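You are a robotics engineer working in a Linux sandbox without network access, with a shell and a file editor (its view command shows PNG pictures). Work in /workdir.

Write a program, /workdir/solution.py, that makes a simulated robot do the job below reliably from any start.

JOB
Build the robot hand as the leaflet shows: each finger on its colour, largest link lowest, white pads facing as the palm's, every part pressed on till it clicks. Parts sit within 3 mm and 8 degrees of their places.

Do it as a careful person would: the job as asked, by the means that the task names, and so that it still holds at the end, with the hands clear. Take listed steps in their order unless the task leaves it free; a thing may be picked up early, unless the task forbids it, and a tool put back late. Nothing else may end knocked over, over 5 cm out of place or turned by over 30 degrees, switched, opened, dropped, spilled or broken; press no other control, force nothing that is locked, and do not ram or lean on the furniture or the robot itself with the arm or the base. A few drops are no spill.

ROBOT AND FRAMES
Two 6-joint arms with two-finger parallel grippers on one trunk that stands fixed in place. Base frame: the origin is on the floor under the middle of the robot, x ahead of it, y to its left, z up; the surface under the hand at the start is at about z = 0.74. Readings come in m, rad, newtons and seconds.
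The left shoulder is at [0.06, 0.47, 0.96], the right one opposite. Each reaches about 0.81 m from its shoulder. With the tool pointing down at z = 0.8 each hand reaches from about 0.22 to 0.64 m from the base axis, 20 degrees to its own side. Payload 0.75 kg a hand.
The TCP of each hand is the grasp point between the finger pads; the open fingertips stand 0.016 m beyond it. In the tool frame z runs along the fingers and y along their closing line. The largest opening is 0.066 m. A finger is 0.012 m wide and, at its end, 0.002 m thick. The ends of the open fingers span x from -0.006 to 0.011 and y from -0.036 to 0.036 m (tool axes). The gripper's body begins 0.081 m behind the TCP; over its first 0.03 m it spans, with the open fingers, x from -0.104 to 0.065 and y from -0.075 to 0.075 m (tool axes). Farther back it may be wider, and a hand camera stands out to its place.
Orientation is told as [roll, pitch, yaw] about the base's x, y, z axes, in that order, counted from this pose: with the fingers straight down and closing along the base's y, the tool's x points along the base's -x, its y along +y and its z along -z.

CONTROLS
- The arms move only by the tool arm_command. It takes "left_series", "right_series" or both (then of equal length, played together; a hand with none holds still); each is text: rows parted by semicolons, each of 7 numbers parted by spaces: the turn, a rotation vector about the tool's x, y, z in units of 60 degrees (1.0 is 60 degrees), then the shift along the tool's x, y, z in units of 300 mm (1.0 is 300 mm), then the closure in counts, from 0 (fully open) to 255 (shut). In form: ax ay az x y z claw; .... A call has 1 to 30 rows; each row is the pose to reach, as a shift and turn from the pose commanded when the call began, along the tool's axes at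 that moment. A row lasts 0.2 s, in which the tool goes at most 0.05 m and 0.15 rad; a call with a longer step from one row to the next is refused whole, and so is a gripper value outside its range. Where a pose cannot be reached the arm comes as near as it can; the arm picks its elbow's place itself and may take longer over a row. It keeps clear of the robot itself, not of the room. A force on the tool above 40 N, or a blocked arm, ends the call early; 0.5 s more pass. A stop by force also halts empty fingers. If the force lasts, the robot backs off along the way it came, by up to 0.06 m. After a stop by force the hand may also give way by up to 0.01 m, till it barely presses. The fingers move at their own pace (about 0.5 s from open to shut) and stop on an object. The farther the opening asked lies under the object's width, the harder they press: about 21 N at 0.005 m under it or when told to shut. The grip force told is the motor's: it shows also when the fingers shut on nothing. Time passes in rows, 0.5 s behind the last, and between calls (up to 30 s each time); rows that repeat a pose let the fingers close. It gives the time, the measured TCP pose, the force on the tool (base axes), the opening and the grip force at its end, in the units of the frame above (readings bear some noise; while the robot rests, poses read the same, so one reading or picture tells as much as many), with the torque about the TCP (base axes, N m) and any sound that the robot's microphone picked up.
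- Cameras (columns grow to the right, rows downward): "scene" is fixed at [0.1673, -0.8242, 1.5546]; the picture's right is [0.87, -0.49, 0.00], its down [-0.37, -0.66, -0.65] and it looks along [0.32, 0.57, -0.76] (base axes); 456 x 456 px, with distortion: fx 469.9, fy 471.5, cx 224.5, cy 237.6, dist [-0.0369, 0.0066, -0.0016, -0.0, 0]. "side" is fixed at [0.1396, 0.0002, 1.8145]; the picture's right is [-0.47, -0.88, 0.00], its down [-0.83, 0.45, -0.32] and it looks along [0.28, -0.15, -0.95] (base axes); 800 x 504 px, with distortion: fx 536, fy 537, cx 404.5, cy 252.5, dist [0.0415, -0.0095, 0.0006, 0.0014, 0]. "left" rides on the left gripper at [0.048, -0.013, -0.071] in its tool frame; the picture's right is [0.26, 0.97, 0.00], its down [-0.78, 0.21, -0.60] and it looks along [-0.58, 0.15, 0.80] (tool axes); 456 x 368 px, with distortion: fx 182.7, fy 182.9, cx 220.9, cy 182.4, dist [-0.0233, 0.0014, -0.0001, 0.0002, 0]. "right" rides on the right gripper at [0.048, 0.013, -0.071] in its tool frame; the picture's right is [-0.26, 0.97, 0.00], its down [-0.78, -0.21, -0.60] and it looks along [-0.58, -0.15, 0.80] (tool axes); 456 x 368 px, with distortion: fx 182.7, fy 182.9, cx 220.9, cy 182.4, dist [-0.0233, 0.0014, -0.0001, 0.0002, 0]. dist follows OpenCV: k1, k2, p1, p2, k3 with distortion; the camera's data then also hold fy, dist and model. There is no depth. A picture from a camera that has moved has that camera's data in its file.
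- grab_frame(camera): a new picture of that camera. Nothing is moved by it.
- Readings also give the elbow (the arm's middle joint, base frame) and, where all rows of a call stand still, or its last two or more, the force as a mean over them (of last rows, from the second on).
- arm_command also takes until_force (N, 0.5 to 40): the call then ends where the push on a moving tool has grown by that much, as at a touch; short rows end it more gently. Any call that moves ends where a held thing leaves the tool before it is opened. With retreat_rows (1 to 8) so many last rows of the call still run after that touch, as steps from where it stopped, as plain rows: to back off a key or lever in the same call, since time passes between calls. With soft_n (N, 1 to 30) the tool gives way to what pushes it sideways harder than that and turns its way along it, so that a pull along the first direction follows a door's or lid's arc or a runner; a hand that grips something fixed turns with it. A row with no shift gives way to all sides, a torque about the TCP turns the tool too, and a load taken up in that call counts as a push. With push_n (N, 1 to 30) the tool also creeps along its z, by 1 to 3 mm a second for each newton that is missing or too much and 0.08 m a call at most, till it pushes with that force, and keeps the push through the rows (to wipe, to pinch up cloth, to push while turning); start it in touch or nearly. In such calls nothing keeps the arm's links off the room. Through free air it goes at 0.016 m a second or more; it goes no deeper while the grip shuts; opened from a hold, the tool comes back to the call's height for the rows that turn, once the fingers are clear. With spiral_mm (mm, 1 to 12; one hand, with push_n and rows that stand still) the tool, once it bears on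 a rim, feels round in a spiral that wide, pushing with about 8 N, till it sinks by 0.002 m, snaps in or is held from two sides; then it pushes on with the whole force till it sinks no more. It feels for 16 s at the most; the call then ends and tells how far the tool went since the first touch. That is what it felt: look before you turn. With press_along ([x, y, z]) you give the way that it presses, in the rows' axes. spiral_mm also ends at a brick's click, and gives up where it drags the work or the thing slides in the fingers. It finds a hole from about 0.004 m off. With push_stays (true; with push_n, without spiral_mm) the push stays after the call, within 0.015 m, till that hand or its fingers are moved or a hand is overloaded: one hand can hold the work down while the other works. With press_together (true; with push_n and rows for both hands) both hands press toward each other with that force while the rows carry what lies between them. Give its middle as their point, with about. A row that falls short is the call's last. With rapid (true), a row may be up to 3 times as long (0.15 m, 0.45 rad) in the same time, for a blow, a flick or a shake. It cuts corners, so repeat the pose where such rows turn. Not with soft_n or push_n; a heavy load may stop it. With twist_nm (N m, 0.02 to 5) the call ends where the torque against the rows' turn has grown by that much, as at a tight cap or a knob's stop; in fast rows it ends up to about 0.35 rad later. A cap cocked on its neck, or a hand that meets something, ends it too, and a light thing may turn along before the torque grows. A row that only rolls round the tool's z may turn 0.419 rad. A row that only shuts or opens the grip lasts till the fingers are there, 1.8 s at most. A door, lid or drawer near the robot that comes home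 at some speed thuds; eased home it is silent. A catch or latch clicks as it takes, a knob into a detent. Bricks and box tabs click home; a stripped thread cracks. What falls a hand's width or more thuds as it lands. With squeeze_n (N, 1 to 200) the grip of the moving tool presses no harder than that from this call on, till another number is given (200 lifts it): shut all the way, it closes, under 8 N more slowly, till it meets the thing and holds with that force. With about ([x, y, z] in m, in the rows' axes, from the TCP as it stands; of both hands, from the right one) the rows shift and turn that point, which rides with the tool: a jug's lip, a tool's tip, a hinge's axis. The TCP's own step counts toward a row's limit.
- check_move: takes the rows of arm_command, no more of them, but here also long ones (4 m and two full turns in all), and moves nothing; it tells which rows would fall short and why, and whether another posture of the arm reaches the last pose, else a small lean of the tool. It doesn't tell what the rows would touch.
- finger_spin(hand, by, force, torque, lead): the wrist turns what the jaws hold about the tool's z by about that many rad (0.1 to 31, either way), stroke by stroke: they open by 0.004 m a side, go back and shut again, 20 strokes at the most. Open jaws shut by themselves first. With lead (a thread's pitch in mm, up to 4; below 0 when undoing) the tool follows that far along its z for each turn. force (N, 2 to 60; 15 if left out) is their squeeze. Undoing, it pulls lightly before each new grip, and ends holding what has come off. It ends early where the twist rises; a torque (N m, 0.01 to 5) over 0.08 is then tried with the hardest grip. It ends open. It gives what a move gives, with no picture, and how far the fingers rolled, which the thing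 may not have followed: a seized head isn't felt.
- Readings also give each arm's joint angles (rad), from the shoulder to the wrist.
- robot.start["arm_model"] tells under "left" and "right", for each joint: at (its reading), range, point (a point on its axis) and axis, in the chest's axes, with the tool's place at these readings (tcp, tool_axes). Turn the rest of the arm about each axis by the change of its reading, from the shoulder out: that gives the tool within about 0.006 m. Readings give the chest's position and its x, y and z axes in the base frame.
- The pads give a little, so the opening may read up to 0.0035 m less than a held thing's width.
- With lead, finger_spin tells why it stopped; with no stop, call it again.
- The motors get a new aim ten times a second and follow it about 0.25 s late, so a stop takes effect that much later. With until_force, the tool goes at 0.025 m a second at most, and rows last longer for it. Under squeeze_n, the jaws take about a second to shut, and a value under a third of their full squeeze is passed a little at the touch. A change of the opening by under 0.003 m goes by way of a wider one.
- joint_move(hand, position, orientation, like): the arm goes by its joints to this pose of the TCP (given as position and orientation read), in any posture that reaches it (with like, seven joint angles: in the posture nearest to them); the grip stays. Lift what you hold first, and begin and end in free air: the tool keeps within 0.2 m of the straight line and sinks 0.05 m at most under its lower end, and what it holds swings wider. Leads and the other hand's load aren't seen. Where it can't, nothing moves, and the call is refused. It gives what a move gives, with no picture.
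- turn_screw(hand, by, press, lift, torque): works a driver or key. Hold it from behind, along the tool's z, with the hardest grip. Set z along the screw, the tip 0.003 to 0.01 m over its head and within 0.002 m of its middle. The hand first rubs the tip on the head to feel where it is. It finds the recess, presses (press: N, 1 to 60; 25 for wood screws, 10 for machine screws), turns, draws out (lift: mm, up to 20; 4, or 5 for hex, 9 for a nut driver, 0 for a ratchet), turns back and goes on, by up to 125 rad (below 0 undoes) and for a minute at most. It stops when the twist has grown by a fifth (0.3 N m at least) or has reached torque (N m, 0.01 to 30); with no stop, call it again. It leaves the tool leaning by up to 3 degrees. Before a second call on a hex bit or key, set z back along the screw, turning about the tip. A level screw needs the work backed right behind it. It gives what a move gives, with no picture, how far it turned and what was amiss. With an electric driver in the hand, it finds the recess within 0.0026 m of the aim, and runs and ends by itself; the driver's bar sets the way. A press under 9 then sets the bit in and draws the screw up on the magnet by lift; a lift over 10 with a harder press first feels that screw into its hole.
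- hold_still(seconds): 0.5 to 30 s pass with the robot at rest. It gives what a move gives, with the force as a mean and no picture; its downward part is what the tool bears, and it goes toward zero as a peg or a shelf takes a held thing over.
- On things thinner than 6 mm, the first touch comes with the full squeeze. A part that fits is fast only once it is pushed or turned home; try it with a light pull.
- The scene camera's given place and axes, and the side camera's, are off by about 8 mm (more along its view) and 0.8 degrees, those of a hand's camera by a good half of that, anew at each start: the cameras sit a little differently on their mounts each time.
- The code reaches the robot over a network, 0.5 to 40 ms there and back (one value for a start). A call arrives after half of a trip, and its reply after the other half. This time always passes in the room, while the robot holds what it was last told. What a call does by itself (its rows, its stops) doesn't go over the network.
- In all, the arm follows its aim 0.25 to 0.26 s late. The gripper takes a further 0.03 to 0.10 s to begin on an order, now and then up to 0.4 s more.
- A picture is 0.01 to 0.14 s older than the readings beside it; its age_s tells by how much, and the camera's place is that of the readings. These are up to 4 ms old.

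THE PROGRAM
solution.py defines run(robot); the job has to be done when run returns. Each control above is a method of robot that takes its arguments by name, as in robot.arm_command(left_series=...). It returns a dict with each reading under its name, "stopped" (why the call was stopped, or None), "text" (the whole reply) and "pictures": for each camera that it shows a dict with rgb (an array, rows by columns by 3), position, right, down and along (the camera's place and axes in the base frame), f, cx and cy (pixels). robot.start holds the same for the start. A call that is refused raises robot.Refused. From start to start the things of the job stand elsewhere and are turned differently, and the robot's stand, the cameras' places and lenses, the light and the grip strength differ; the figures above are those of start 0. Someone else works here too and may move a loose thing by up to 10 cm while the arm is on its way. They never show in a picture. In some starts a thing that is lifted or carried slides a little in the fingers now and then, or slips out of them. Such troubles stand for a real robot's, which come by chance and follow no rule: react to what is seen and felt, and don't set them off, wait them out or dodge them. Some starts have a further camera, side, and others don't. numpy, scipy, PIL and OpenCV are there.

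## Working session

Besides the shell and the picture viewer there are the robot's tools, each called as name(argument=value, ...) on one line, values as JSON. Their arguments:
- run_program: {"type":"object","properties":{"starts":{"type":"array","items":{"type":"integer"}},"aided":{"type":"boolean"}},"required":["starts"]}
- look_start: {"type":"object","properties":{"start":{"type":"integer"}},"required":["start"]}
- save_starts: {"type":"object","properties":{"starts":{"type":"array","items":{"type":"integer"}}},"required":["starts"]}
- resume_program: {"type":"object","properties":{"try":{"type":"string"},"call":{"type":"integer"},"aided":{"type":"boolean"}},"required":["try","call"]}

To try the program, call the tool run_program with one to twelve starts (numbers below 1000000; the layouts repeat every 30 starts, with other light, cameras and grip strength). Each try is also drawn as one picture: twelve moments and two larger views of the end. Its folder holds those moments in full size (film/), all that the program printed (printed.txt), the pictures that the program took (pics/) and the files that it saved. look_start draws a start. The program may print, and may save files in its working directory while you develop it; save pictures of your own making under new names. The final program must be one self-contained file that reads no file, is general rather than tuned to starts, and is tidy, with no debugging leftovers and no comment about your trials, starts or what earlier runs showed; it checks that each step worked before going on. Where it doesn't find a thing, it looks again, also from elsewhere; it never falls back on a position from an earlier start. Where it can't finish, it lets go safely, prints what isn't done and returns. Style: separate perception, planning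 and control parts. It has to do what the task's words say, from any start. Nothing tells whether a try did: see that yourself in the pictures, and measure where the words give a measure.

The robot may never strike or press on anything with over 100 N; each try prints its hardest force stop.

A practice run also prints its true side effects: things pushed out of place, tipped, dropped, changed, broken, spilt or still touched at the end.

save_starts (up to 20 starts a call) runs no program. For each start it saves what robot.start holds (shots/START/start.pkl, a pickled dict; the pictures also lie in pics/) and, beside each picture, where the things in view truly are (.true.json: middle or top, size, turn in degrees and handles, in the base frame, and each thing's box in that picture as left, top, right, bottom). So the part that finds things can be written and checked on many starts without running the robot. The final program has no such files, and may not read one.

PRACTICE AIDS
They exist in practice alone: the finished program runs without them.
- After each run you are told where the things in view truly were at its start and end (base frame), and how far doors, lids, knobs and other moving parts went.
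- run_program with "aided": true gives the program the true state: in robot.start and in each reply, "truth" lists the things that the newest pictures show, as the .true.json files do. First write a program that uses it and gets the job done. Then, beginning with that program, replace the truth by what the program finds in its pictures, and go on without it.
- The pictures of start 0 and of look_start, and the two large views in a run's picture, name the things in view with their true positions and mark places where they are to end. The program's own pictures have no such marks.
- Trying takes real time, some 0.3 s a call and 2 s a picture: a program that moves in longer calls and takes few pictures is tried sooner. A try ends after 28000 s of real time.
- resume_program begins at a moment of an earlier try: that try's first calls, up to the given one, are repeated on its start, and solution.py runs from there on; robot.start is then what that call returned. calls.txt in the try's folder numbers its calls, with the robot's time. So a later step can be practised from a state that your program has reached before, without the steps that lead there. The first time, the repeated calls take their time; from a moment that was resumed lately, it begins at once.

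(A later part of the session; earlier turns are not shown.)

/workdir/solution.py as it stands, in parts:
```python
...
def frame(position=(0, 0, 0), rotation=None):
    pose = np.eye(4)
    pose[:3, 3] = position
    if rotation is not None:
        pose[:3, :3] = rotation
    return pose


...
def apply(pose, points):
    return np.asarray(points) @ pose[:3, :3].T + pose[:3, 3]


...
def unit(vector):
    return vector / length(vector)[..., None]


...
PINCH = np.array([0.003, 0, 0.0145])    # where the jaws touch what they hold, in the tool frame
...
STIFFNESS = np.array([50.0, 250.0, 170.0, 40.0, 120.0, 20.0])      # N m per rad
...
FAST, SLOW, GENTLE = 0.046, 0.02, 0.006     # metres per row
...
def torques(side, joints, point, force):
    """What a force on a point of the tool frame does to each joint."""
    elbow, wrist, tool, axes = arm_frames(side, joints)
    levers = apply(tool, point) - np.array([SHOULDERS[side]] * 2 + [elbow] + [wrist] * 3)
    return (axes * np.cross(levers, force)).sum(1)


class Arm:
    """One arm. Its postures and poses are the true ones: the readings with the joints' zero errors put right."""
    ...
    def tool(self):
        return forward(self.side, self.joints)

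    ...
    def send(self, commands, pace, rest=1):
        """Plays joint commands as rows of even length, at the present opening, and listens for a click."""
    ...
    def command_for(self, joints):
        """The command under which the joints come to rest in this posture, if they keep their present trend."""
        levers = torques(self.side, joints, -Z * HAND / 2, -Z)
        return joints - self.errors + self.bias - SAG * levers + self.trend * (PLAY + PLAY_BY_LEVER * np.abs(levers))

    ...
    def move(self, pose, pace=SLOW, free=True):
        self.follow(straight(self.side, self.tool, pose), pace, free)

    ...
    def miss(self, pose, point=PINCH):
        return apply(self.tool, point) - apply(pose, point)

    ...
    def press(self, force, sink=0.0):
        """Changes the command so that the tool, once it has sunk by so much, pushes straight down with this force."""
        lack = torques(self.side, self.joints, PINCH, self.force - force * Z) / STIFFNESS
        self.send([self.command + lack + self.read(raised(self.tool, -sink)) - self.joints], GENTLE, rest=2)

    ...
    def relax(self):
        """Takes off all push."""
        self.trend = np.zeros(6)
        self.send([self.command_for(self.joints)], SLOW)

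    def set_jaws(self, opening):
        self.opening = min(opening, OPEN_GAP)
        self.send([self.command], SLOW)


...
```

```bash
cd /workdir && cat src/60_job.py
```

```text
# ======================================================================================================================
# The job
# ======================================================================================================================

PARKED = {side: backward(side, frame((0.33, y, 1.06), DOWN)) for side, y in zip(SIDES, (0.5, -0.5))}
STEPS_PER_LAYER, PROBES, SEARCHES, SHIFTS_PER_PART = 48, 5, 3, 4
RIM = PEG - 0.0005      # how high over its seat a part bears on the top of the peg
SURE_VOTES = 16
STRAIGHT, TOLERANCE = 0.0015, 0.003     # how far beside its place a fingertip is left, and how far it may be


class Impasse(Exception):
    """The job cannot be finished."""


class Job:
    def __init__(self, robot):
        self.arms = {side: Arm(robot, side) for side in SIDES}
        self.bench = None
        self.sightings = []
        self.setbacks = collections.Counter()
        self.jostled = False    # whether a finger may lean for having been pushed or caught

    # ---- Getting about -----------------------------------------------------------------------------------------------

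    def obstacles(self):
        return Obstacles(self.bench.bodies() if self.bench else [(unseen_shape(), np.eye(4))])

    def travel(self, arm, posture):
        load, arm.bias = (arm.part.shape, arm.held) if arm.part else None, arm.bias / 3
        arm.follow(route(arm.side, arm.joints, posture, max(arm.gap, arm.opening), self.obstacles(), load))

    def is_parked(self, arm):
        return np.abs(arm.joints - PARKED[arm.side]).max() < 0.2

    def park(self, arm):
        if not self.is_parked(arm):
            self.travel(arm, PARKED[arm.side])

    def go(self, arm, posture):
        """Takes the arm to a posture, with the other arm out of its way."""
        for other in self.arms.values():
            if other is not arm:
                self.park(other)
        self.travel(arm, posture)

    # ---- Looking -----------------------------------------------------------------------------------------------------

    def look_at(self, target, distances, slope=25 * DEGREE, bearing=None):
        """Brings a camera to see the target, at about this slope from the upright. Gives the arm, or None."""
        options = []
        for arm in self.arms.values():
            postures, eyes = viewpoints(arm.side, target, distances)
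            sights = unit(eyes - target)
            costs = (strain(postures) + 0.3 * np.abs(postures - arm.joints).max(1) + 0.3 * self.is_parked(arm)
                     + 2 * np.abs(np.arccos(sights[:, 2]) - slope) + 3 * length(eyes - target))
            if bearing is not None:
                costs -= 4 * np.abs(sights @ bearing)
            options += zip(costs, itertools.repeat(arm), postures, eyes)
        obstacles = self.obstacles()
        screens = [body for body in self.bench.bodies() if length(body[1][:3, 3] - target) > 0.04] if self.bench else []
        screens.append((trunk_shape(), np.eye(4)))
        for _, arm, posture, eye in sorted(options, key=lambda option: option[0])[:250]:
            hidden = cast(screens, eye, unit(target - eye)[None])[0][0] < length(target - eye) - 0.02
            if not hidden and obstacles.room(arm.side, posture, OPEN_GAP) > 0.025:
                arm.opening = OPEN_GAP
                self.go(arm, posture)
                return arm
        return None

    def observe(self, arm):
        view = arm.view()
        return view, self.bench.observe(view, arm.bodies)

    def shoot_palm(self, arm, shots):
        """Takes a picture for the survey. Gives the palm's pose if it shows the palm."""
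        picture = arm.picture()
        if arm.mount_share < 0.97:
            mount, share = find_eye(picture, arm.side, arm.gap)
            if share > arm.mount_share:
                arm.eye, arm.mount, arm.mount_share = mount, mount, share
        view = View(picture, arm.tool @ arm.eye)
        palm = find_palm(view, arm.jaws)
        shots.append((arm, arm.reading, view, palm is not None))
        if palm is not None:
            self.sightings.append(Sighting(arm.side, arm.reading, inverse(view.camera) @ palm, palm_shape().centre))
        return palm

    def circle_palm(self):
        """Finds the palm, and looks at it from many sides with both hands. Gives the shots."""
        shots = []
        for y, x in itertools.product((-0.05, 0.15, -0.25, 0.35, -0.45), (0.42, 0.32)):
            arm = self.look_at(np.array([x, y, TABLE + 0.06]), (0.3, 0.38))
            palm = self.shoot_palm(arm, shots) if arm else None
            if palm is not None:
                break
        else:
            raise Impasse("the palm is not to be seen")
        obstacles = self.obstacles()
        for arm in sorted(self.arms.values(), key=self.is_parked):
            postures, _ = viewpoints(arm.side, apply(palm, palm_shape().centre), (0.24, 0.32))
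            postures = postures[[obstacles.room(arm.side, posture, OPEN_GAP) > 0.025 for posture in postures]]
            for posture in spread_out(postures, 8):
                self.go(arm, posture)
                self.shoot_palm(arm, shots)
        return shots

    def survey(self):
        """Finds the cameras' mounts, the palm, the joints' zero errors, the leaflet and the parts. Gives the bench."""
        def posed(arm, reading, view, _):
            tool = forward(arm.side, reading + arm.errors)
            view.camera = tool @ arm.eye
            return view, [(jaws_shape(round(OPEN_GAP * 1000)), tool)]

        for arm in self.arms.values():
            arm.synchronise()
        shots = self.circle_palm()
        palm, middle = self.calibrate(), palm_shape().centre
        for arm, reading, *rest in [shot for shot in shots if not shot[3]]:
            view, hand = posed(arm, reading, *rest)
            motion, share = find_assembly(view, [(palm_shape(), palm)], hand, apply(palm, middle), 0.012)
            if share > 0.6 and view.inside(view.project(apply(palm, middle))):
                self.sightings.append(Sighting(arm.side, reading, inverse(view.camera) @ motion @ palm, middle))
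        palm = self.calibrate()
        for aside in (-0.25, 0.25, 0, None):
            views = [posed(*shot) for shot in shots]
            masks = [(view, view.open_mask(hand + [(palm_shape(), palm)])) for view, hand in views]
            leaflet = find_leaflet(masks, palm)
            if leaflet is not None or aside is None:
                break
            arm = self.look_at(palm[:3, 3] + (0.2, aside, 0), (0.34, 0.42), 45 * DEGREE)
            if arm:
                self.shoot_palm(arm, shots)
        self.bench = Bench(palm, leaflet)
        for view, hand in views:
            self.bench.observe(view, hand)
        self.search(lambda: not self.bench.lacking(), palm[:3, 3])
        note_bench(self, "survey")
        return self.bench

    def calibrate(self):
        errors, eyes, palm = calibrate(self.sightings, {side: arm.mount for side, arm in self.arms.items()})
        for side, arm in self.arms.items():
            arm.errors, arm.eye = errors[side], eyes[side]
        if self.bench:
            self.bench.move_palm(palm)
        note_calibration(self, palm)
        return palm

    def search(self, found, near):
        """Looks at the places on the table that have not been sighted, the nearest first, till found() holds."""
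        bench = self.bench
        while not found() and not bench.sighted.all():
            cell = np.where(bench.sighted, np.inf, length(bench.cells - near)).argmin()
            bench.sighted[cell], place = True, bench.cells[cell]
            covered = min(shape.clearance(apply(inverse(pose), [place]))[0] for shape, pose in bench.fixtures) < 0.01
            arm = None if covered else self.look_at(place, (0.26, 0.34))
            if arm:
                self.observe(arm)

    def study(self, part):
        """Looks at a part slantwise from two sides, to tell for sure what it is and how it rests."""
        looks, bearing = [], part.pose[:3, 1 if part.upright else 2]
        for _ in range(2):
            arm = self.look_at(part.centre, (0.15, 0.19, 0.25), 45 * DEGREE, bearing)
            if arm is None:
                break
            view, mask = self.observe(arm)
            if part not in self.bench.loose:
                return
            looks.append((view, mask, [arm.jaws] + self.bench.bodies(but=part)))
            bearing = unit(np.cross(Z, view.eye - part.centre))
        if looks:
            identify(looks, part)
            self.bench.forget_doubles(part)
        part.doubtful, part.studied = False, True
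        note("studied", str(part), 1000 * part.centre, part.upright, part.votes)

    def look_in_hand(self, arm, view, others):
        """Finds how the part sits in the jaws now."""
        pose, share = find_in_hand(view, *arm.bodies, others, not arm.grasp.square)
        note_in_hand(arm, pose, share)
        if share > 0.4:
            arm.held = inverse(arm.tool) @ pose
        arm.grasp = grasp_in_hand(arm.grasp, arm.part.kind, arm.held)

    def look_at_seat(self, arm, seat):
        """Finds how the part sits in the jaws, and where its seat is: by all that is built, then by its support."""
        bench, view = self.bench, arm.view()
        offset, share = find_assembly(view, bench.assembly, arm.bodies, seat[:3, 3])
        note("assembly", share, 1000 * (offset @ seat - seat)[:3, 3], np.degrees(turn_of(offset[:3, :3])))
        if share > 0.7:
            point = apply(inverse(bench.palm), seat[:3, 3])
            self.sightings.append(Sighting(arm.side, arm.reading, inverse(view.camera) @ offset @ bench.palm, point))
        bodies = moved(bench.assembly, offset)
        self.look_in_hand(arm, view, bodies)
        below = [i for i, part in enumerate(bench.seated, 1) if length((part.pose - seat)[:2, 3]) < 0.02]
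        if below:
            lean, share = best_fit(view, [bodies.pop(below[-1])], arm.bodies + bodies, shifts(0.005), 0.6,
                                   shift=(0.003, 0.003, 0.0003), turn=(0.025, 0.025, 0.015), reach=6, pivot=seat[:3, 3])
            note("support", share, 1000 * (lean @ offset @ seat - offset @ seat)[:3, 3])
            offset = lean @ offset if share > 0.6 else offset
        return frame(apply(offset, seat[:3, 3]), turned(Z * turn_of(offset[:3, :3])[2]) @ seat[:3, :3])

    def inspect(self):
        """Looks at the hand slantwise from several sides. Gives, by colour, how far each finger's top is off."""
        bench, looks = self.bench, []
        fingers = {colour: [part.body for part in bench.finger(colour)] for colour in COLOURS if bench.finger(colour)}
        for bearing in (X + 1.3 * Y, X, X - 1.6 * Y):
            arm = self.look_at(apply(bench.palm, (0.025, 0, 0.15)), (0.2, 0.25, 0.3), 55 * DEGREE, unit(bearing))
            if arm:
                looks.append(list(find_leans(arm.view(), bench.assembly[0], list(fingers.values()), arm.bodies)))
        if len(looks) < 2:
            raise Mishap("the hand cannot be looked at from two sides")
        note_leans(fingers, looks)
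        return {colour: joint_shift(its_looks) for colour, its_looks in zip(fingers, zip(*looks))}

    # ---- Handling a part ---------------------------------------------------------------------------------------------

    def plan(self, part, colour, later=None, held=None, keep=None, firmness=0):
        """The part's next step, or None. The grasp to keep is favoured; the others cost more by the firmness."""
        def surcharge(grasp):
            change = -0.6 if grasp is keep else firmness
            return self.setbacks[grasp.way] + 0.2 * self.is_parked(self.arms[grasp.side]) + change

        return plan(self.bench, part, seat_of(self.bench.palm, colour, part.kind), surcharge, held, later)

    def approach(self, part, colour, step, later):
        """Hovers over the part and plans anew from what the camera shows, till the plan holds. Gives it, or None."""
        name = str(part)
        for changes in range(5):
            arm = self.arms[step.grasp.side]
            posture = backward(arm.side, hovering(step.source @ step.grasp.tool))
            arm.opening = OPEN_GAP if self.obstacles().room(arm.side, posture, OPEN_GAP) > 0.008 else step.grasp.gap
            self.go(arm, posture)
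            part.weight *= 0.3
            view, mask = self.observe(arm)
            if part not in self.bench.loose or str(part) != name:
                return None
            share = examine(view, mask, part, [arm.jaws] + self.bench.bodies(but=part))
            unsure = part.upright and part.kind is not FINGERTIP and part.votes[1:].max() > -SURE_VOTES
            if part.doubtful or not part.studied and (unsure or share < 0.5):
                note("doubt", name, part.doubtful, unsure, share)
                self.study(part)
                return None
            if share < 0.3:
                self.setbacks[step.grasp.way] += 1
            else:
                part.weight = max(part.weight, 20 * share)
            step = self.plan(part, colour, later, keep=step.grasp, firmness=changes ** 2)
            if step is None:
                return None
            off = inverse(arm.tool) @ hovering(step.source @ step.grasp.tool)
            near = step.grasp.side == arm.side and length(off[:3, 3]) < 0.025 and length(turn_of(off[:3, :3])) < 0.3
            if share >= 0.3 and near:
                return step
        self.setbacks[step.grasp.way] += 1
        part.doubtful = share < 0.3
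        return None

    def pick(self, arm, part, step):
        grip = step.source @ step.grasp.tool
        note_step(self, part, step)
        top = apply(part.pose, part.shape.corners)[:, 2].max() - apply(grip, PINCH)[2]
        arm.opening = step.grasp.gap
        arm.come_down(raised(grip, max(top - 0.006, 0.015)), 0.0025)
        arm.move(grip, GENTLE, free=False)
        note_state(arm, "grip", grip, PINCH)
        if arm.miss(grip)[2] > 0.006:
            raise Mishap("the jaws came down on something")
        arm.set_jaws(0)
        if not step.grasp.width - 0.0035 < arm.gap < step.grasp.span + 0.002:
            raise Mishap("the jaws did not meet the part's width")
        self.bench.loose.remove(part)
        arm.part, arm.grasp, arm.held = part, step.grasp, inverse(arm.tool) @ step.source
        arm.held[1, 3] = inverse(step.grasp.tool)[1, 3]
        self.jostled |= arm.draw_up(raised(grip, HOVER))

    def let_go(self, arm, height):
        arm.relax()
        arm.part = None
        arm.set_jaws(arm.grasp.gap)
        arm.move(raised(arm.tool, height))

    def put_down(self, arm, spot):
        part, goal = arm.part, spot @ inverse(arm.held)
        self.bench.shunned.append(spot[:3, 3])
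        arm.move(raised(goal, 0.01))
        arm.move(raised(goal, -0.002), GENTLE, free=False)
        note_state(arm, "down", goal, arm.held[:3, 3])
        if arm.miss(goal)[2] > 0.008:
            raise Mishap("the part does not come down on the table")
        self.bench.shunned.pop()
        part.pose = resting(part.kind, spot[:3, :3], apply(arm.tool @ arm.held, part.shape.centre))
        part.doubtful, part.studied = not part.upright, False
        self.bench.loose.append(part)
        self.let_go(arm, HOVER)

    def seat(self, arm, seat, seen):
        """Feels for the peg round the place where the seat was seen, till the part clicks on. Whether it did."""
        part, grasp, tried, rim = arm.part, arm.grasp, [], None
        for _ in range(PROBES):
            goal, foot = seen @ inverse(arm.held), arm.held[:3, 3]
            if rim is not None:
                ray = unit(arm.tool[:3, :3] @ (arm.eye[:3, 3] - foot))
                rise = np.clip(apply(rim, foot)[2] - seen[2, 3] - RIM, -0.004, 0.004)
                aim = next_aim(seen[:3, 3] + rise * ray / max(ray[2], 0.7), [apply(tool, foot) for tool in tried])
                goal = frame(aim - seen[:3, 3]) @ goal
                note("retry", 1000 * rise, 1000 * (aim - seen[:3, 3]))
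            if arm.press_on(goal):
                part.pose = seat
                self.bench.seated.append(part)
                self.let_go(arm, PEEP)
                return True
            rim = arm.tool
            tried.append(goal)
            arm.move(raised(goal, 0.022))
            seen = self.look_at_seat(arm, seat)
            if not arm.grasp.square or has_slid(grasp, arm.grasp):
                break
        arm.move(raised(arm.tool, PEEP))
        return False

    def deliver(self, arm, colour, step, later=None):
        """Brings the held part to the step's target; to another, if it has slid, won't click or the spot is taken."""
        part = arm.part
        for _ in range(6):
            if step is None:
                break
            goal = step.target @ inverse(arm.held)
            self.go(arm, backward(arm.side, raised(goal, PEEP) if step.final else hovering(goal)))
            if step.final:
                seen = self.look_at_seat(arm, step.target)
                if not has_slid(step.grasp, arm.grasp):
                    if self.seat(arm, step.target, seen):
                        return
                    self.bench.misses.update([arm.side, arm.grasp.way])
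                    arm.grasp.square, self.jostled = False, True
            else:
                view = arm.view()
                self.look_in_hand(arm, view, self.bench.bodies())
                self.bench.observe(view, arm.bodies)
                if not has_slid(step.grasp, arm.grasp) and self.obstacles().clearance(part.shape, step.target) > 0.015:
                    return self.put_down(arm, step.target)
            step = self.plan(part, colour, later, held=arm.grasp)
            note("replanned", step and (step.final, step.cost))
        raise Mishap("there is no place for the held part")

    def carry(self, part, colour, step, later=None):
        """Takes the part one step further."""
        step = self.approach(part, colour, step, later)
        if step:
            arm = self.arms[step.grasp.side]
            try:
                self.pick(arm, part, step)
            except Mishap:
                self.setbacks[step.grasp.way] += 1
                part.doubtful = True
                raise
            self.deliver(arm, colour, step, later)

    def straighten(self, colour, shift):
        """Takes a finger whose top is off by this much, brings it upright and presses it down."""
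        bench, top = self.bench, self.bench.finger(colour)[-1]
        finger = [part.body for part in bench.finger(colour)]
        rest = [body for body in bench.assembly if not any(body[1] is pose for _, pose in finger)]
        finger = moved(finger, leaning(finger, shift))
        others = Obstacles(rest + finger[:-1] + bench.bodies()[len(bench.assembly):])
        stances = Stances(square_grasps(top.kind), alike(top.kind, frame(shift) @ top.pose), others, PEEP)
        step = best_step(stances.charged(lambda grasp: self.setbacks[grasp.way]), stances)
        if step is None:
            return
        arm, grip = self.arms[step.grasp.side], step.source @ step.grasp.tool
        note_step(self, top, step)
        self.setbacks[step.grasp.way] += 0.5
        arm.grasp, arm.opening = step.grasp, step.grasp.gap
        self.go(arm, backward(arm.side, raised(grip, PEEP)))
        offset, _ = find_assembly(arm.view(), rest + finger, arm.bodies, top.centre)
        note("assembly", 1000 * (apply(offset, top.centre) - top.centre), 1000 * shift)
        grip = frame(apply(offset, top.centre) - top.centre) @ grip
        arm.come_down(grip, 0.0012)
        across = grip[:3, 1]
        goal = frame(across * (across @ (grip - arm.tool)[:3, 3]) - shift) @ arm.tool
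        note_state(arm, "round", grip, PINCH)
        arm.set_jaws(0)
        if arm.gap > step.grasp.width - 0.0035:
            arm.press_at(goal)
        self.let_go(arm, PEEP)

    def recover(self):
        """After a mishap: frees the arms, and stands down the part that one may still hold."""
        for arm in self.arms.values():
            if arm.part and arm.gap < arm.grasp.width - 0.008:
                self.bench.lost_at[str(arm.part)], arm.part = arm.tool[:3, 3], None
            if arm.part is None and arm.opening == 0:
                arm.opening = min(arm.gap + 2 * JAW_SPARE, OPEN_GAP) if arm.gap > 0.015 else OPEN_GAP / 2
            if not self.is_parked(arm):
                arm.set_jaws(arm.opening)
                arm.lift(0.04)
                arm.synchronise()
        if self.bench:
            self.bench.tumbled = True
        for arm in self.arms.values():
            if arm.part:
                arm.grasp = dataclasses.replace(arm.grasp, square=False)
                colour = self.bench.fingers_for(arm.part)[0]
                self.deliver(arm, colour, self.plan(arm.part, colour, held=arm.grasp))

    def attempt(self, task, *arguments):
        """Does a task; after a mishap, brings the arms back into a state from which work can go on."""
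        for action in [functools.partial(task, *arguments)] + [self.recover] * 4:
            try:
                return action()
            except Mishap as mishap:
                note("MISHAP", mishap)
                last = mishap
        raise Impasse(last)

    def insist(self, task):
        """Attempts a task till it gives a result."""
        for _ in range(3):
            result = self.attempt(task)
            if result is not None:
                return result
        raise Impasse(f"the arms are hindered when they are to {task.__name__} the hand")

    # ---- The order of work -------------------------------------------------------------------------------------------

    def keep_track(self):
        """Looks for one part that has gone missing, or at one that is in doubt. Whether there was none."""
        for kind, colour in self.bench.lacking():
            if not self.setbacks[name_of(kind, colour)]:
                self.look_for(kind, colour)
                return False
        for part in self.bench.wanted():
            if part.doubtful:
                self.study(part)
                return False
        return True

    def make_room(self):
        """Moves away one part that the growing fingers would put out of reach. Whether there was none."""
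        bench = self.bench
        for part in sorted(bench.wanted(), key=lambda part: -part.weight):
            if length(part.centre - bench.palm[:3, 3]) > 0.3 or self.setbacks[part] >= SHIFTS_PER_PART:
                continue
            later, now = obstacles_at_turn_of(bench, part), Obstacles(bench.bodies(but=part))
            cost = taking_cost(part, later, square_grasps(part.kind))
            if cost > 2.5 and cost >= taking_cost(part, now, square_grasps(part.kind)) + 1:
                note("room", str(part), 1000 * part.centre, float(cost), float(part.weight))
                self.setbacks[part] += 1
                colour = bench.fingers_for(part)[0]
                step = self.plan(part, colour, later)
                if step:
                    self.carry(part, colour, step, later)
                    return False
                if not part.studied:
                    self.study(part)
                    return False
        return True

    def clear_round(self, part):
        """Moves away the nearest loose part that can be taken, if one is near. Whether one was."""
        bench = self.bench
        for other in sorted(bench.wanted(), key=lambda other: length(other.centre - part.centre)):
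            if other is not part and length(other.centre - part.centre) < 0.14:
                colour, later = bench.fingers_for(other)[0], Obstacles(bench.bodies(but=other))
                step = self.plan(other, colour, later)
                if step:
                    self.carry(other, colour, step, later)
                    return True
        return False

    def advance(self, kind):
        """Does the next thing for this layer."""
        bench = self.bench
        for colour in bench.open_seats(kind):
            steps = [(self.plan(part, colour), part) for part in bench.candidates(kind, colour)]
            steps = [(step, part) for step, part in steps if step]
            if steps:
                step, part = min(steps, key=lambda pair: pair[0].cost)
                return self.carry(part, colour, step)
            if not bench.candidates(kind, colour):
                return self.look_for(kind, colour)
        stuck = [part for part in bench.wanted() if part.kind is kind]
        for part in stuck:
            if not part.studied:
                return self.study(part)
        if not any(self.clear_round(part) for part in stuck):
            min(stuck, key=lambda part: part.weight).hopeless = True

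    def look_for(self, kind, colour):
        """Searches the table for a part that is missing; then has a closer look at all that might be it."""
        bench, name = self.bench, name_of(kind, colour)
        if self.setbacks[name] >= SEARCHES:
            raise Impasse(f"no {name} is to be found within reach")
        bench.sighted[:], bench.tumbled = False, True
        self.search(lambda: not bench.lacks(kind, colour), bench.lost_at.get(name, bench.palm[:3, 3]))
        self.setbacks[name] += bench.lacks(kind, colour)
        for part in sorted(bench.loose, key=lambda part: part.weight):
            alike_in_colour = part.colour == (WHITE if kind is FINGERTIP else colour)
            if alike_in_colour and part in bench.loose and bench.lacks(kind, colour):
                part.hopeless = False
                self.study(part)

    def build_layer(self, kind):
        for _ in range(STEPS_PER_LAYER):
            if self.bench.open_seats(kind) and self.attempt(self.keep_track) and self.attempt(self.make_room):
                self.attempt(self.advance, kind)
            if self.jostled and kind is not KNUCKLE:
                self.true_up()
        if self.bench.open_seats(kind):
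            raise Impasse(f"not every {kind.name} would go on")
        self.calibrate()
        note_bench(self, kind.name)

    def true_up(self):
        """Checks the hand, and straightens the fingers that lean. Gives the colours of those that are still off."""
        self.jostled = False
        for rounds_left in (4, 3, 2, 1, 0):
            leans = self.insist(self.inspect)
            off = [colour for colour in leans if length(leans[colour]) > (STRAIGHT if rounds_left else TOLERANCE)]
            if not off or not rounds_left:
                return off
            for colour in off:
                self.attempt(self.straighten, colour, leans[colour])

    def build(self):
        self.insist(self.survey)
        for kind in LAYERS:
            self.build_layer(kind)
        off = self.true_up()
        if off:
            raise Impasse(f"not every finger stands upright ({', '.join(COLOURS[colour] for colour in off)})")

    def finish(self):
        """Leaves the hands empty and clear of the work."""
        for arm in sorted(self.arms.values(), key=lambda arm: arm.part is None):
            if arm.part:
                with contextlib.suppress(Mishap):
                    arm.lower_to_touch()
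                with contextlib.suppress(Mishap):
                    self.let_go(arm, HOVER)
            for _ in range(2):
                with contextlib.suppress(Mishap, Impasse):
                    self.attempt(self.park, arm)

    def undone(self):
        """The parts that are not on the hand."""
        return [f"{COLOURS[colour]} {kind.name}" for kind in LAYERS
                for colour in (self.bench.open_seats(kind) if self.bench else COLOURS)]


def run(robot):
    job = Job(robot)
    try:
        job.build()
        print("The hand is built.")
    except Impasse as impasse:
        print(f"Not done: {impasse}. Parts that are not on the hand: {', '.join(job.undone()) or 'none'}.")
    finally:
        job.finish()
```

```bash
cd /workdir && cat t108.py && echo ------- && cat t109.py && echo ------ && cat src/35_bench.py && sed -n 1,200p src/20_models.py
```

```text
from t100 import *
import re,time
np.set_printoptions(linewidth=200,suppress=True,precision=3)
def leaflet_of(layout):
    for f in sorted(glob.glob('runs/0[2-3]*/log.txt'))[::-1]:
        if int(re.search(r'start(\d+)',f)[1])%30==layout:
            m=re.search(r'BENCH survey leaflet \(array\(\[([^\]]*)\]\), (-?\d+)',open(f).read())
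            if m: x,y=map(float,m[1].split(',')); return frame((x/1000,y/1000,TABLE),turned(Z*int(m[2])*DEGREE))
def bench_of(layout,x,y,layers):
    b=Bench(frame((x,y,TABLE),turned(-Z*np.pi/2)),leaflet_of(layout))
    for k in LAYERS[:layers]:
        for c in COLOURS: b.seated.append(Part(k,WHITE if k is FINGERTIP else c,seat_of(b.palm,c,k)))
    return b
def cases():
    b=bench_of(8,0.425,0.04,1); b.seated=[p for p in b.seated if p.colour!=GREEN]
    p=Part(KNUCKLE,GREEN,resting(KNUCKLE,turned(Z*-62*DEGREE)@ON_MOTOR,(0.609,0.096))); b.loose=[p]; yield b,p,GREEN
    b=bench_of(9,0.475,-0.11,3); b.seated=[p for p in b.seated if str(p)!='blue short link']
    p=Part(SHORT_LINK,BLUE,resting(SHORT_LINK,turned(Z*-143*DEGREE),(0.608,-0.048))); b.loose=[p]+[Part(FINGERTIP,WHITE,resting(FINGERTIP,np.eye(3),q)) for q in ((0.465,0.003),(0.574,-0.225))]; yield b,p,BLUE
if __name__=='__main__':
  for b,p,c in cases():
    print(p,b.leaflet[:2,3],np.degrees(heading(b.leaflet[:3,0])),plan(b,p,seat_of(b.palm,c,p.kind),lambda g:0))
    t=time.time()
    ways=itertools.product(SIDES,range(4),[np.mean(p.kind.grips)],[s*a for a in (10,22,33,42,47,52,57,62,67,72,90,105,120) for s in (1,-1)],(0,12,-12,20,-20,30,-30),(0,14,-14,28,-28))
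    G=[grasp_on(p.kind,*w) for w in ways]; print(len(G),time.time()-t)
    S=Stances(G,alike(p.kind,p.pose),Obstacles(b.bodies(but=p))).charged(); print(np.isfinite(S.costs).sum())
    for g,cost in S.cheapest(8): print('  ',g.way[1:],'%.1f'%cost,'span %.0f'%(1000*g.span))
    print(time.time()-t)
-------
from t108 import *
rng=np.random.default_rng(0)
@functools.cache
def G(kind,tier,lying):
    if tier==0: return square_grasps(kind)+askew_grasps(kind,False)
    sizes=(0,15,28,38,46,53,60,67,75,90,105,120,135) if lying else (0,15,28,38,46,53,60,67,75)
    sw,tw=[((0,12,-12,22,-22,32,-32),(0,14,-14,28,-28)),((0,12,-12,22,-22,32,-32),(0,14,-14,28,-28,40,-40))][tier-1]
    ways=itertools.product(SIDES,range(4),[np.mean(kind.grips)],{s*a for a in sizes for s in (1,-1)},sw,tw)
    return [g for g in (grasp_on(kind,*w) for w in ways) if g.span<0.06]
t0=time.time(); stats=collections.Counter()
while time.time()-t0<480:
    lay,x,y=[(9,0.475,-0.11),(8,0.425,0.04),(1,0.475,-0.06),(2,0.475,-0.01),(16,0.375,-0.11)][rng.integers(5)]
    li=rng.integers(3); kind=LAYERS[li]; b=bench_of(lay,x,y,li+1); lying=rng.random()<0.6
    p=Part(kind,BLUE,resting(kind,turned(Z*rng.uniform(0,7))@RESTS[rng.integers(1,5) if lying else 0],(rng.uniform(0.21,0.65),rng.uniform(-0.3,0.3))))
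    ob=Obstacles(b.fixtures)
    if ob.clearance(p.shape,p.pose)<0.004 or np.isfinite(cast(b.fixtures,p.centre+Z,-Z[None])[0][0]): continue
    for tier in range(4):
        if tier==3 or np.isfinite(taking_cost(p,ob,G(kind,tier,lying))): break
    stats[lying,tier]+=1
    if tier: print(lay,kind.name,lying,tier,p.centre[:2],flush=True)
print(sorted(stats.items()))
------
# ---- What is known of the bench --------------------------------------------------------------------------------------

WELL_SEEN = 3


class Bench:
    """The palm, the leaflet, and the parts: those that are loose and those that are seated."""

    def __init__(self, palm, leaflet):
        self.palm, self.leaflet = palm, leaflet
        self.loose, self.seated = [], []
        self.tumbled = False
        self.lost_at = {}       # by name, where a part was last known before it went missing
        self.shunned = []       # places where a part could not be put down
        self.misses = collections.Counter()     # by arm and by way of holding, how often a part would not click on
        cells = np.mgrid[TABLE_FROM[0] + 0.06:TABLE_TO[0] - 0.05:0.05, TABLE_FROM[1] + 0.03:0.3:0.05, 0.02:1]
        self.cells = apply(palm, cells.reshape(3, -1).T)
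        self.sighted = np.zeros(len(self.cells), bool)

    @property
    def assembly(self):
        return [(palm_shape(), self.palm)] + [part.body for part in self.seated]

    @property
    def fixtures(self):
        return self.assembly + ([] if self.leaflet is None else [(leaflet_shape(), self.leaflet)])

    def bodies(self, but=None):
        return self.fixtures + [part.body for part in self.loose if part is not but]

    def move_palm(self, palm):
        for part in self.seated:
            part.pose = palm @ inverse(self.palm) @ part.pose
        self.palm = palm

    def on_table(self, points, margin=0.0):
        local = apply(inverse(self.palm), points)[..., :2]
        return ((local > TABLE_FROM + margin) & (local < TABLE_TO - margin)).all(-1)

    def candidates(self, kind, colour):
        """The loose parts that could go on this seat, the best seen first."""
        parts = [part for part in self.loose
                 if part.kind is kind and part.colour in (colour, WHITE) and not part.hopeless]
        return sorted(parts, key=lambda part: -part.weight)[:len(self.open_seats(kind)) if kind is FINGERTIP else 1]

    def finger(self, colour):
        """The parts that are seated on this socket, from the lowest up."""
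        socket = seat_of(self.palm, colour, KNUCKLE)
        return [part for part in self.seated if length((part.pose - socket)[:2, 3]) < 0.015]

    def open_seats(self, kind):
        """The colours of the fingers that still lack this kind of part, in the order in which they are built."""
        return [colour for colour in (YELLOW, BLUE, GREEN, RED) if len(self.finger(colour)) <= LAYERS.index(kind)]

    def fingers_for(self, part):
        return [colour for colour in self.open_seats(part.kind) if part.colour in (colour, WHITE)]

    def wanted(self):
        """The loose parts that have a seat waiting."""
        return [part for part in self.loose
                if any(part in self.candidates(part.kind, colour) for colour in self.fingers_for(part))]

    def lacks(self, kind, colour):
        """Whether too few parts for this open seat, and for those like it, have been seen well."""
        needed = len(self.open_seats(kind)) if kind is FINGERTIP else 1
        return sum(part.weight > WELL_SEEN for part in self.candidates(kind, colour)) < needed

    def lacking(self):
        return [(kind, colour) for kind in LAYERS for colour in self.open_seats(kind) if self.lacks(kind, colour)]

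    def observe(self, view, hand):
        """Brings the loose parts up to date with a view; hand is the bodies at the camera. Gives the open mask."""
        mask = view.open_mask(hand + self.fixtures + [(trunk_shape(), np.eye(4))])
        places = [(colour, point) for colour, point in seeds(view, mask) if self.on_table(point) and in_reach(point)]
        due = [part for part in self.loose
               if length(part.centre - view.eye) < 0.33 and free_share(view, mask, part) > 0.95]
        places += [(part.colour, part.centre) for part in due
                   if all(colour != part.colour or length(point - part.centre) > 0.015 for colour, point in places)]
        found = find_parts(view, mask, places, 0.36 if self.tumbled else 0)
        for known in due:
            sight = known.centre - view.eye
            covered = cast([part.body for part in found], view.eye, unit(sight)[None])[0][0] < length(sight) - 0.03
            if not covered and all(length((part.centre - known.centre)[:2]) > 0.025 for part in found):
                if not is_there(view, known, hand + self.bodies(but=known)):
                    known.weight /= 2
                if known.weight < 0.3 or is_gone(view, mask, known):
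                    note("gone", str(known), 1000 * known.centre, known.weight)
                    self.loose.remove(known)
                    self.lost_at[str(known)] = known.centre
        for part in found:
            self.merge(part, view, hand)
        self.sighted |= (sample(mask, view.project(self.cells)[None])[0] > 0.9) & (length(self.cells - view.eye) < 0.42)
        return mask

    def forget_doubles(self, part):
        """Forgets the parts of this one's colour that cannot be where they were seen, since it is there."""
        self.loose = [other for other in self.loose
                      if other is part or other.colour != part.colour or length(other.centre - part.centre) > 0.016]

    def merge(self, part, view, hand):
        """Enters a part that the view shows. One look overrules a study only if the studied outline is not there."""
        def off(other):
            """Measured at the other's height, since a lying part can pass for an upright one on its line of sight."""
            return length(view.at_height(unit(part.centre - view.eye), other.centre[2]) - other.centre)

        def apart(other):
            return off(other) - 0.01 * (str(other) == str(part))

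        part.doubtful = self.tumbled
        known = min(self.loose, key=apart, default=None)
        if known is None or apart(known) > 0.018 + 0.03 * length(part.centre - view.eye):
            self.loose.append(part)
            return
        better, turn = part.weight > min(0.8 * known.weight, 12), heading(part.pose[:3, 0] @ known.pose[:3, :3])
        quarters = round(turn / (np.pi / 2))
        if (str(known) == str(part) and known.upright and part.upright and apart(known) < 0.008
                and (part.kind is FINGERTIP or abs(turn - quarters * np.pi / 2) < 25 * DEGREE)):
            votes = known.votes + np.roll(part.votes, quarters)
            if better:
                known.pose, known.weight = quarter_turned(part.pose, -quarters), part.weight
            best = votes.argmax()
            known.pose, known.votes = quarter_turned(known.pose, best), np.roll(votes - votes[best], -best)
        elif known.studied and (known.colour == part.colour and off(known) < 0.012
                                or better and is_there(view, known, hand + self.bodies(but=known))):
            known.weight = max(known.weight, part.weight)
        elif better:
            vars(known).update(vars(part))
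# ======================================================================================================================
# Models: what the parts, the palm, the leaflet and the gripper look like
# ======================================================================================================================

NOTHING, RED, GREEN, BLUE, YELLOW, DARK, WHITE, METAL, UNKNOWN = range(9)
COLOURS = {RED: "red", GREEN: "green", BLUE: "blue", YELLOW: "yellow"}
TABLE = 0.74
PEG = 0.011


@dataclass(frozen=True)
class Kind:
    """A kind of part. Its frame lies in the middle of its foot: z up, the pad on -y, the motor on +y."""
    name: str
    width: float
    depth: float
    height: float
    rests: int                      # in how many of the RESTS it can stay
    grips: tuple = (0.58, 0.76)     # at what shares of its height it is held, the better first


KNUCKLE = Kind("knuckle", 35, 30, 46, 7)
LONG_LINK = Kind("long link", 28, 25, 36, 7)
SHORT_LINK = Kind("short link", 24, 22, 25, 5)
FINGERTIP = Kind("fingertip", 24, 24, 30, 2, (0.4, 0.52))
LINKS = (KNUCKLE, LONG_LINK, SHORT_LINK)
LAYERS = LINKS + (FINGERTIP,)

# The palm's frame lies on the table under the green socket, with x along the row and the pad on -y.
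SOCKETS = {RED: (-52, 95), GREEN: (0, 95), BLUE: (52, 95), YELLOW: (108, 52.5)}

# The ways in which a part can rest on the table: upright, on its sides, and propped on either edge of its motor.
RESTS = [turned(axis * angle * DEGREE)
         for axis, angle in ((Y, 0), (Y, 90), (Y, -90), (X, 90), (X, -90), (X, -58), (X, -142))]
UPRIGHT, ON_MOTOR = RESTS[0], RESTS[4]

# The table top's corners in the palm's frame.
TABLE_FROM, TABLE_TO = np.array([-0.58, -0.22]), np.array([0.62, 0.5])

LEAFLET_WIDTH, LEAFLET_LENGTH, LEAFLET_LEAN = 0.423, 0.305, 28 * DEGREE


def about(width):
    return -width / 2, width / 2


def peg_corners(foot, is_round=False):
    """A chamfered peg that stands at this height."""
    cuts = (0, foot - 1), (0, foot + PEG * 1000 - 1.8), (2.1, foot + PEG * 1000)
    if is_round:
        return lathe([(5 - inset, z) for inset, z in cuts], 12)
    return np.vstack([box(about(14 - 2 * inset), about(10 - 2 * inset), [z]) for inset, z in cuts])


@functools.cache
def part_shape(kind, colour):
    if kind is FINGERTIP:
        radius = kind.width / 2
        dome = [(radius * np.cos(a), kind.height - radius + radius * np.sin(a))
                for a in np.radians([0, 22, 45, 66, 84])]
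        return Shape([(lathe([(radius, 0)] + dome, 16), WHITE)])
    back, top, hinge = kind.depth / 2, kind.height, 0.32 * kind.depth
    solids = [(box(about(kind.width), about(kind.depth), (0, top)), colour),
              (box(about(kind.width - 11.2), (-back - 2, -back + 1), (6, top - 6)), WHITE),
              (peg_corners(top, kind is SHORT_LINK), METAL)]
    for radius, width, sides, stuff in ((hinge, 0.4, 12, DARK), (hinge * 0.44, 0.6, 6, METAL)):
        disc = lathe([(radius, x) for x in about(kind.width + width)], sides)[:, [2, 0, 1]]
        solids.append((disc + Z * (top - hinge - 3.4) / 1000, stuff))
    if kind is not SHORT_LINK:
        solids.append((box(about(kind.width - 6.5), (back - 1, back + 7), (11, top - 3)), DARK))
    return Shape(solids)


@functools.cache
def palm_shape():
    solids = [(box(about(144.2), about(39.7), (28.5, 95)), DARK),
              (box((71, 126.4), about(36.1), (32.2, 52.5)), DARK),
              (box(about(100.3), (-22.3, -19), (35.4, 73.4)), WHITE),
              (box(about(146), about(98), (0, 4)), METAL),
              (lathe([(28, 3), (28, 30)], 8), METAL)]
    for colour, (x, z) in SOCKETS.items():
        front = -18.05 if colour == YELLOW else -19.85
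        solids += [(box((x - 14.2, x + 14.2), about(28.4), (z - 1, z + 0.2)), colour),
                   (box((x - 13.2, x + 13.2), (front - 0.2, front + 1), (z - 15.5, z - 5.7)), colour),
                   (peg_corners(z) + X * x / 1000, METAL)]
    return Shape(solids)


@functools.cache
def leaflet_shape():
    """The leaning board with the room under it. Its frame lies in the middle of its foot, with x to its back."""
    back, top = LEAFLET_LENGTH * np.sin(LEAFLET_LEAN), LEAFLET_LENGTH * np.cos(LEAFLET_LEAN)
    corners = [(x, y, z) for y in about(LEAFLET_WIDTH) for x, z in ((0, 0), (back, top), (back + 0.03, 0))]
    return Shape([(np.array(corners), UNKNOWN)])


PINCH = np.array([0.003, 0, 0.0145])    # where the jaws touch what they hold, in the tool frame


def jaw_solids(gap, stuff):
    """Each jaw is a wedge on a block, drawn as cuts: z, range of x, inner and outer distance from the gap."""
    wedge = ((16.5, (-1.8, 8), (0, 1.7)), (-30, (-18.5, 17.2), (4.5, 22.1)))
    block = ((-29, (-19, 18), (4, 23)), (-42, (-27, 28), (5, 29)), (-75, (-30, 30), (7, 29)))
    return [(np.array([(x, side * (gap * 500 + y), z) for z, xs, ys in cuts for x in xs for y in ys]) / 1000, made_of)
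            for side in (-1, 1) for cuts, made_of in ((wedge, stuff), (block, UNKNOWN))]


@functools.cache
def jaws_shape(gap_mm, stuff=UNKNOWN):
    return Shape(jaw_solids(gap_mm / 1000, stuff))


@functools.cache
def gripper_shape(gap_mm):
    """The jaws with their rail, the motor, the two cameras and the wrist."""
    rail = np.vstack([box(about(42), about(153), [-79]), box(about(58), about(153), [-102])])
    camera = np.vstack([box([x], about(56), [z]) for x, z in ((20, -92), (20, -80), (55, -68), (65, -82), (50, -94))])
    body = [rail, camera, box((-43, 22), about(44), (-136, -87)), box((-105, -40), about(46), (-142, -100)),
            lathe([(44, -240), (44, -130)], 8)]
    return Shape(jaw_solids(gap_mm / 1000, UNKNOWN) + [(corners, UNKNOWN) for corners in body])


@functools.cache
def trunk_shape():
    """The robot's platform and the arms' pedestals, with the berth that the arms give them; in the base frame."""
    pedestal = lathe([(120, 740), (120, 1000)], 12)
    return Shape([(box((0, 183), about(1200), (740, 844)), UNKNOWN)]
                 + [(pedestal + (0.06, y, 0), UNKNOWN) for y in (-0.47, 0.47)])


@functools.cache
def unseen_shape():
    """The room in which things may stand, as long as the bench has not been seen; in the base frame."""
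    near, far = box((140, 480), about(1600), (860, 870)), box((480, 900), about(1600), (860, 1010))
    return Shape([(near, UNKNOWN), (far, UNKNOWN)])


def nominal_eye(side):
    """The hand camera's pose in the tool frame, as drawn."""
    s = 1 if side == "right" else -1
    axes = [[-s * 0.256, -0.7758, -0.5768], [0.9667, -s * 0.2055, -s * 0.1527], [0, -0.5966, 0.8025]]
    return frame((0.048, s * 0.0127, -0.0707), Rotation.from_matrix(axes).as_matrix())


def resting(kind, rotation, place):
    """The pose of a part that rests on the table, turned like this, with its centre over this place."""
    shape = part_shape(kind, RED)
    origin = np.asarray(place)[:2] - (rotation @ shape.centre)[:2]
    return frame((*origin, TABLE - (shape.corners @ rotation[2]).min()), rotation)


def seat_of(palm, colour, kind):
    """Where a part belongs."""
    x, z = SOCKETS[colour]
    below = sum(lower.height for lower in LAYERS[:LAYERS.index(kind)])
    return palm @ frame((x / 1000, 0, (z + below) / 1000))


def name_of(kind, colour):
    return kind.name if kind is FINGERTIP else f"{COLOURS[colour]} {kind.name}"


@dataclass(eq=False)
class Part:
    """A part as it was last seen."""
    kind: Kind
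    colour: int
    pose: np.ndarray
    weight: float = 0.0     # how good the best look at it was
    votes: np.ndarray = field(default_factory=lambda: np.zeros(4))      # evidence for its four quarter turns
    doubtful: bool = False  # it may rest otherwise than it seems
    studied: bool = False   # it has been looked at from two sides since it came to rest here
    hopeless: bool = False  # there is no way to take it from here

    @property
    def shape(self):
        return part_shape(self.kind, self.colour)

    @property
    def body(self):
        return self.shape, self.pose

    @property
    def centre(self):
        return apply(self.pose, self.shape.centre)

    @property
    def cloud(self):
        return apply(self.pose, self.shape.cloud)

    @property
    def upright(self):
        return self.pose[2, 2] > 0.9

    @property
    def overturned(self):
        return self.pose[2, 2] < -0.5

    def __str__(self):
        return name_of(self.kind, self.colour)
```

```bash
cd /workdir && diff probe555.py backup/final_d.py; ls; ls -d tries/* 2>/dev/null | tail -5; cat build.py; cat ed.py
```

```text
2261,2277d2260
< 
< 
< def run(robot):
<     np.set_printoptions(precision=1, suppress=True)
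<     print([l for l in robot.start["text"].split("\n") if not l.startswith(("chest", "right", "left"))])
<     arm = Arm(robot, "left"); arm.opening = 0; print(1000 * apply(arm.tool, PINCH), arm.tool[:3, :3].round(2).tolist())
<     arm.command = arm.command_for(arm.joints) - torques("left", arm.joints, PINCH, arm.force) / STIFFNESS
<     zero = arm.tool
<     def show(tag):
<         truth = robot.grab_frame(camera="scene").get("truth", [])
<         print(tag, arm.clicked, 1000 * arm.miss(zero), "F", arm.force, "gap %.1f" % (1000 * arm.gap),
<               [([round(1000 * c) for c in t["centre"]], t["tilt"]) for t in truth if abs(t["centre"][1] - 0.092) < 0.02])
<     show("start")
<     arm.send([arm.command], SLOW); show("hold")
<     arm.relax(); show("relax")
<     for f in (0, -4, -6, -6, -8, -8, -10, -12, -14):
<         arm.press(f); show(f)
ba.py
backup
build.py
e1.py
e1.txt
e2.py
e3.py
e4.py
ed.py
err.pkl
exlib.py
exp.py
fing.pkl
fits.pkl
geo.py
inspections.pkl
kin.py
leaflets.pkl
lib.py
lint.py
mk.sh
mkhand.py
o1.txt
o2.txt
palms.pkl
pics
probe2.pkl
probe555.py
probe_solution.py
proto.py
runs
seatviews.pkl
shots
show.py
solution.py
src
start0
t1.py
t10.py
t100.py
t101.py
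t102.py
t103.py
t104.py
t104_0.pkl
t104_1.pkl
t105.py
t106.py
t106_0.pkl
t106_1.pkl
t107.py
t108.py
t109.out
t109.py
t11.py
t12.py
t13.py
t14.py
t15.py
t16.py
t17.py
t18.py
t19.py
t2.py
t20.py
t21.py
t22.py
t23.py
t24.py
t25.py
t26.py
t27.py
t28.py
t29.out
t29.py
t3.py
t30.py
t31.py
t32.py
t33.py
t34.py
t35.py
t36.py
t37.py
t38.py
t39.py
t4.py
t40.py
t41.py
t42.py
t43.py
t44.py
t45.py
t46.py
t47.py
t48.py
t49.py
t5.py
t50.py
t51.py
t52.py
t53.py
t54.py
t55.py
t56.py
t57.py
t58.py
t59.py
t6.py
t60.py
t61.py
t62.py
t63.py
t64.py
t65.py
t66.py
t67.pkl
t67.py
t68.py
t69.py
t7.py
t70.py
t71.py
t72.py
t73.py
t74.py
t75.py
t76.py
t77.py
t78.py
t79.py
t8.py
t80.py
t81.py
t82.py
t83.py
t84.py
t85.py
t86.py
t87.py
t88.py
t89.py
t9.py
t90.py
t91.py
t92.py
t93.py
t94.py
t95.py
t96.py
t97.py
t98.py
t99.py
tools.py
v
zoom.py
zoom2.py
import glob,sys,re
final=len(sys.argv)>1
text=''
for f in sorted(glob.glob('/workdir/src/[0-8]*.py')): text+=open(f).read().rstrip('\n')+'\n\n\n'
text=text.rstrip('\n')+'\n'
if final:
    text=''.join(l for l in text.splitlines(True) if not re.match(r'\s*note(_\w+)?\(',l))
else: text+=open('/workdir/src/90_debug.py').read()
open('/workdir/solution.py','w').write(text); print(len(text.splitlines()),'lines')
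class F:
    def __init__(s,name):
        import glob; s.p=glob.glob(f'/workdir/src/{name}*')[0]; s.t=open(s.p).read()
    def sub(s,a,b):
        assert s.t.count(a)==1,(s.t.count(a),a); s.t=s.t.replace(a,b); return s
    def between(s,a,b,new):
        assert s.t.count(a)==1,(s.t.count(a),a); i=s.t.index(a); j=s.t.index(b,i) if b else len(s.t); s.t=s.t[:i]+new+s.t[j:]; return s
    def __enter__(s): return s
    def __exit__(s,e,*a):
        if not e: open(s.p,'w').write(s.t)
```

```bash
cd /workdir && ls runs/042_start555 && sed -n 432,452p runs/042_start555/calls.txt | cut -c1-330; cat t100.py
```

```text
calls.txt
film
film.png
pics
printed.txt
solution.py
432 730.0 s arm_command
433 731.8 s arm_command
434 736.2 s arm_command
435 740.0 s arm_command
436 740.0 s grab_frame
437 742.7 s arm_command
438 744.0 s arm_command
439 745.0 s arm_command
440 746.5 s arm_command
441 747.6 s arm_command
442 749.2 s arm_command
443 750.3 s arm_command
444 751.5 s arm_command
445 752.6 s arm_command
446 754.3 s arm_command
447 755.5 s arm_command
448 756.8 s arm_command
449 758.4 s arm_command
450 759.9 s arm_command
451 759.9 s grab_frame
452 763.6 s arm_command
from lib import *
import json,sys
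def pics(run,after=0):
    for f in sorted(glob.glob(f'runs/{run}/pics/*.json')):
        n,side=os.path.basename(f)[:-5].split('_')
        if side in SIDES and int(n)>after:
            p=json.load(open(f)); p['rgb']=cv2.imread(f[:-5]+'.png')[...,::-1].copy()
            yield int(n),side,p,View(p,camera_of(p))
if __name__=='__main__':
    T=np.array([0.317,-0.066,0.763]); tiles=[]
    for n,side,p,v in pics('035_start532',85):
        px=v.project(T); d=length(T-v.eye)
        if v.inside(px,30) and d<0.27:
            r=int(0.06/d*183); M=np.array([[125/r,0,125-px[0]*125/r],[0,125/r,125-px[1]*125/r]])
            t=cv2.warpAffine(p['rgb'][...,::-1],M,(250,250),flags=cv2.INTER_CUBIC); cv2.putText(t,'%d %s %.0f'%(n,side[0],1000*d),(3,14),0,0.5,(255,255,255),1); tiles.append(t)
    print(len(tiles)); tiles=(tiles+[np.zeros((250,250,3),np.uint8)]*15)[:15]
    cv2.imwrite('/tmp/s.png',np.vstack([np.hstack(tiles[i:i+5]) for i in (0,5,10)]))
```

```bash
cd /workdir && cat > probe_tail.py <<'EOF'


def run(robot):
    np.set_printoptions(precision=1, suppress=True)
    arm = Arm(robot, "left"); arm.opening = 0; print(1000 * apply(arm.tool, PINCH), arm.tool[:3, :3].round(2).tolist())
    arm.command = arm.command_for(arm.joints) - torques("left", arm.joints, PINCH, arm.force) / STIFFNESS
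    zero = arm.tool
    def show(tag, look=True):
        truth = robot.grab_frame(camera="scene").get("truth", []) if look else []
        print(tag, arm.clicked, 1000 * arm.miss(zero), "F", arm.force, "gap %.1f" % (1000 * arm.gap),
              [([round(1000 * c) for c in t["centre"]], t["tilt"]) for t in truth if abs(t["centre"][1] - 0.092) < 0.02 and t["centre"][2] > 0.92])
    show("start")
    arm.send([arm.command], SLOW); show("hold")
    across = unit(np.cross(zero[:3, 1], Z)); across *= np.sign(across[0]); print(across)
    for aside in (0.004, -0.004, -0.007):
        arm.move(frame(aside * across) @ zero, GENTLE, free=False); show(f"aside {aside}")
        for f in (7, 11, 15):
            arm.press(f, 0.002); show(f, f == 15)
        if arm.clicked: break
    arm.relax(); arm.set_jaws(0.036); show("open")
EOF
cat backup/final_d.py probe_tail.py > solution.py
```

```text
(no output)
```

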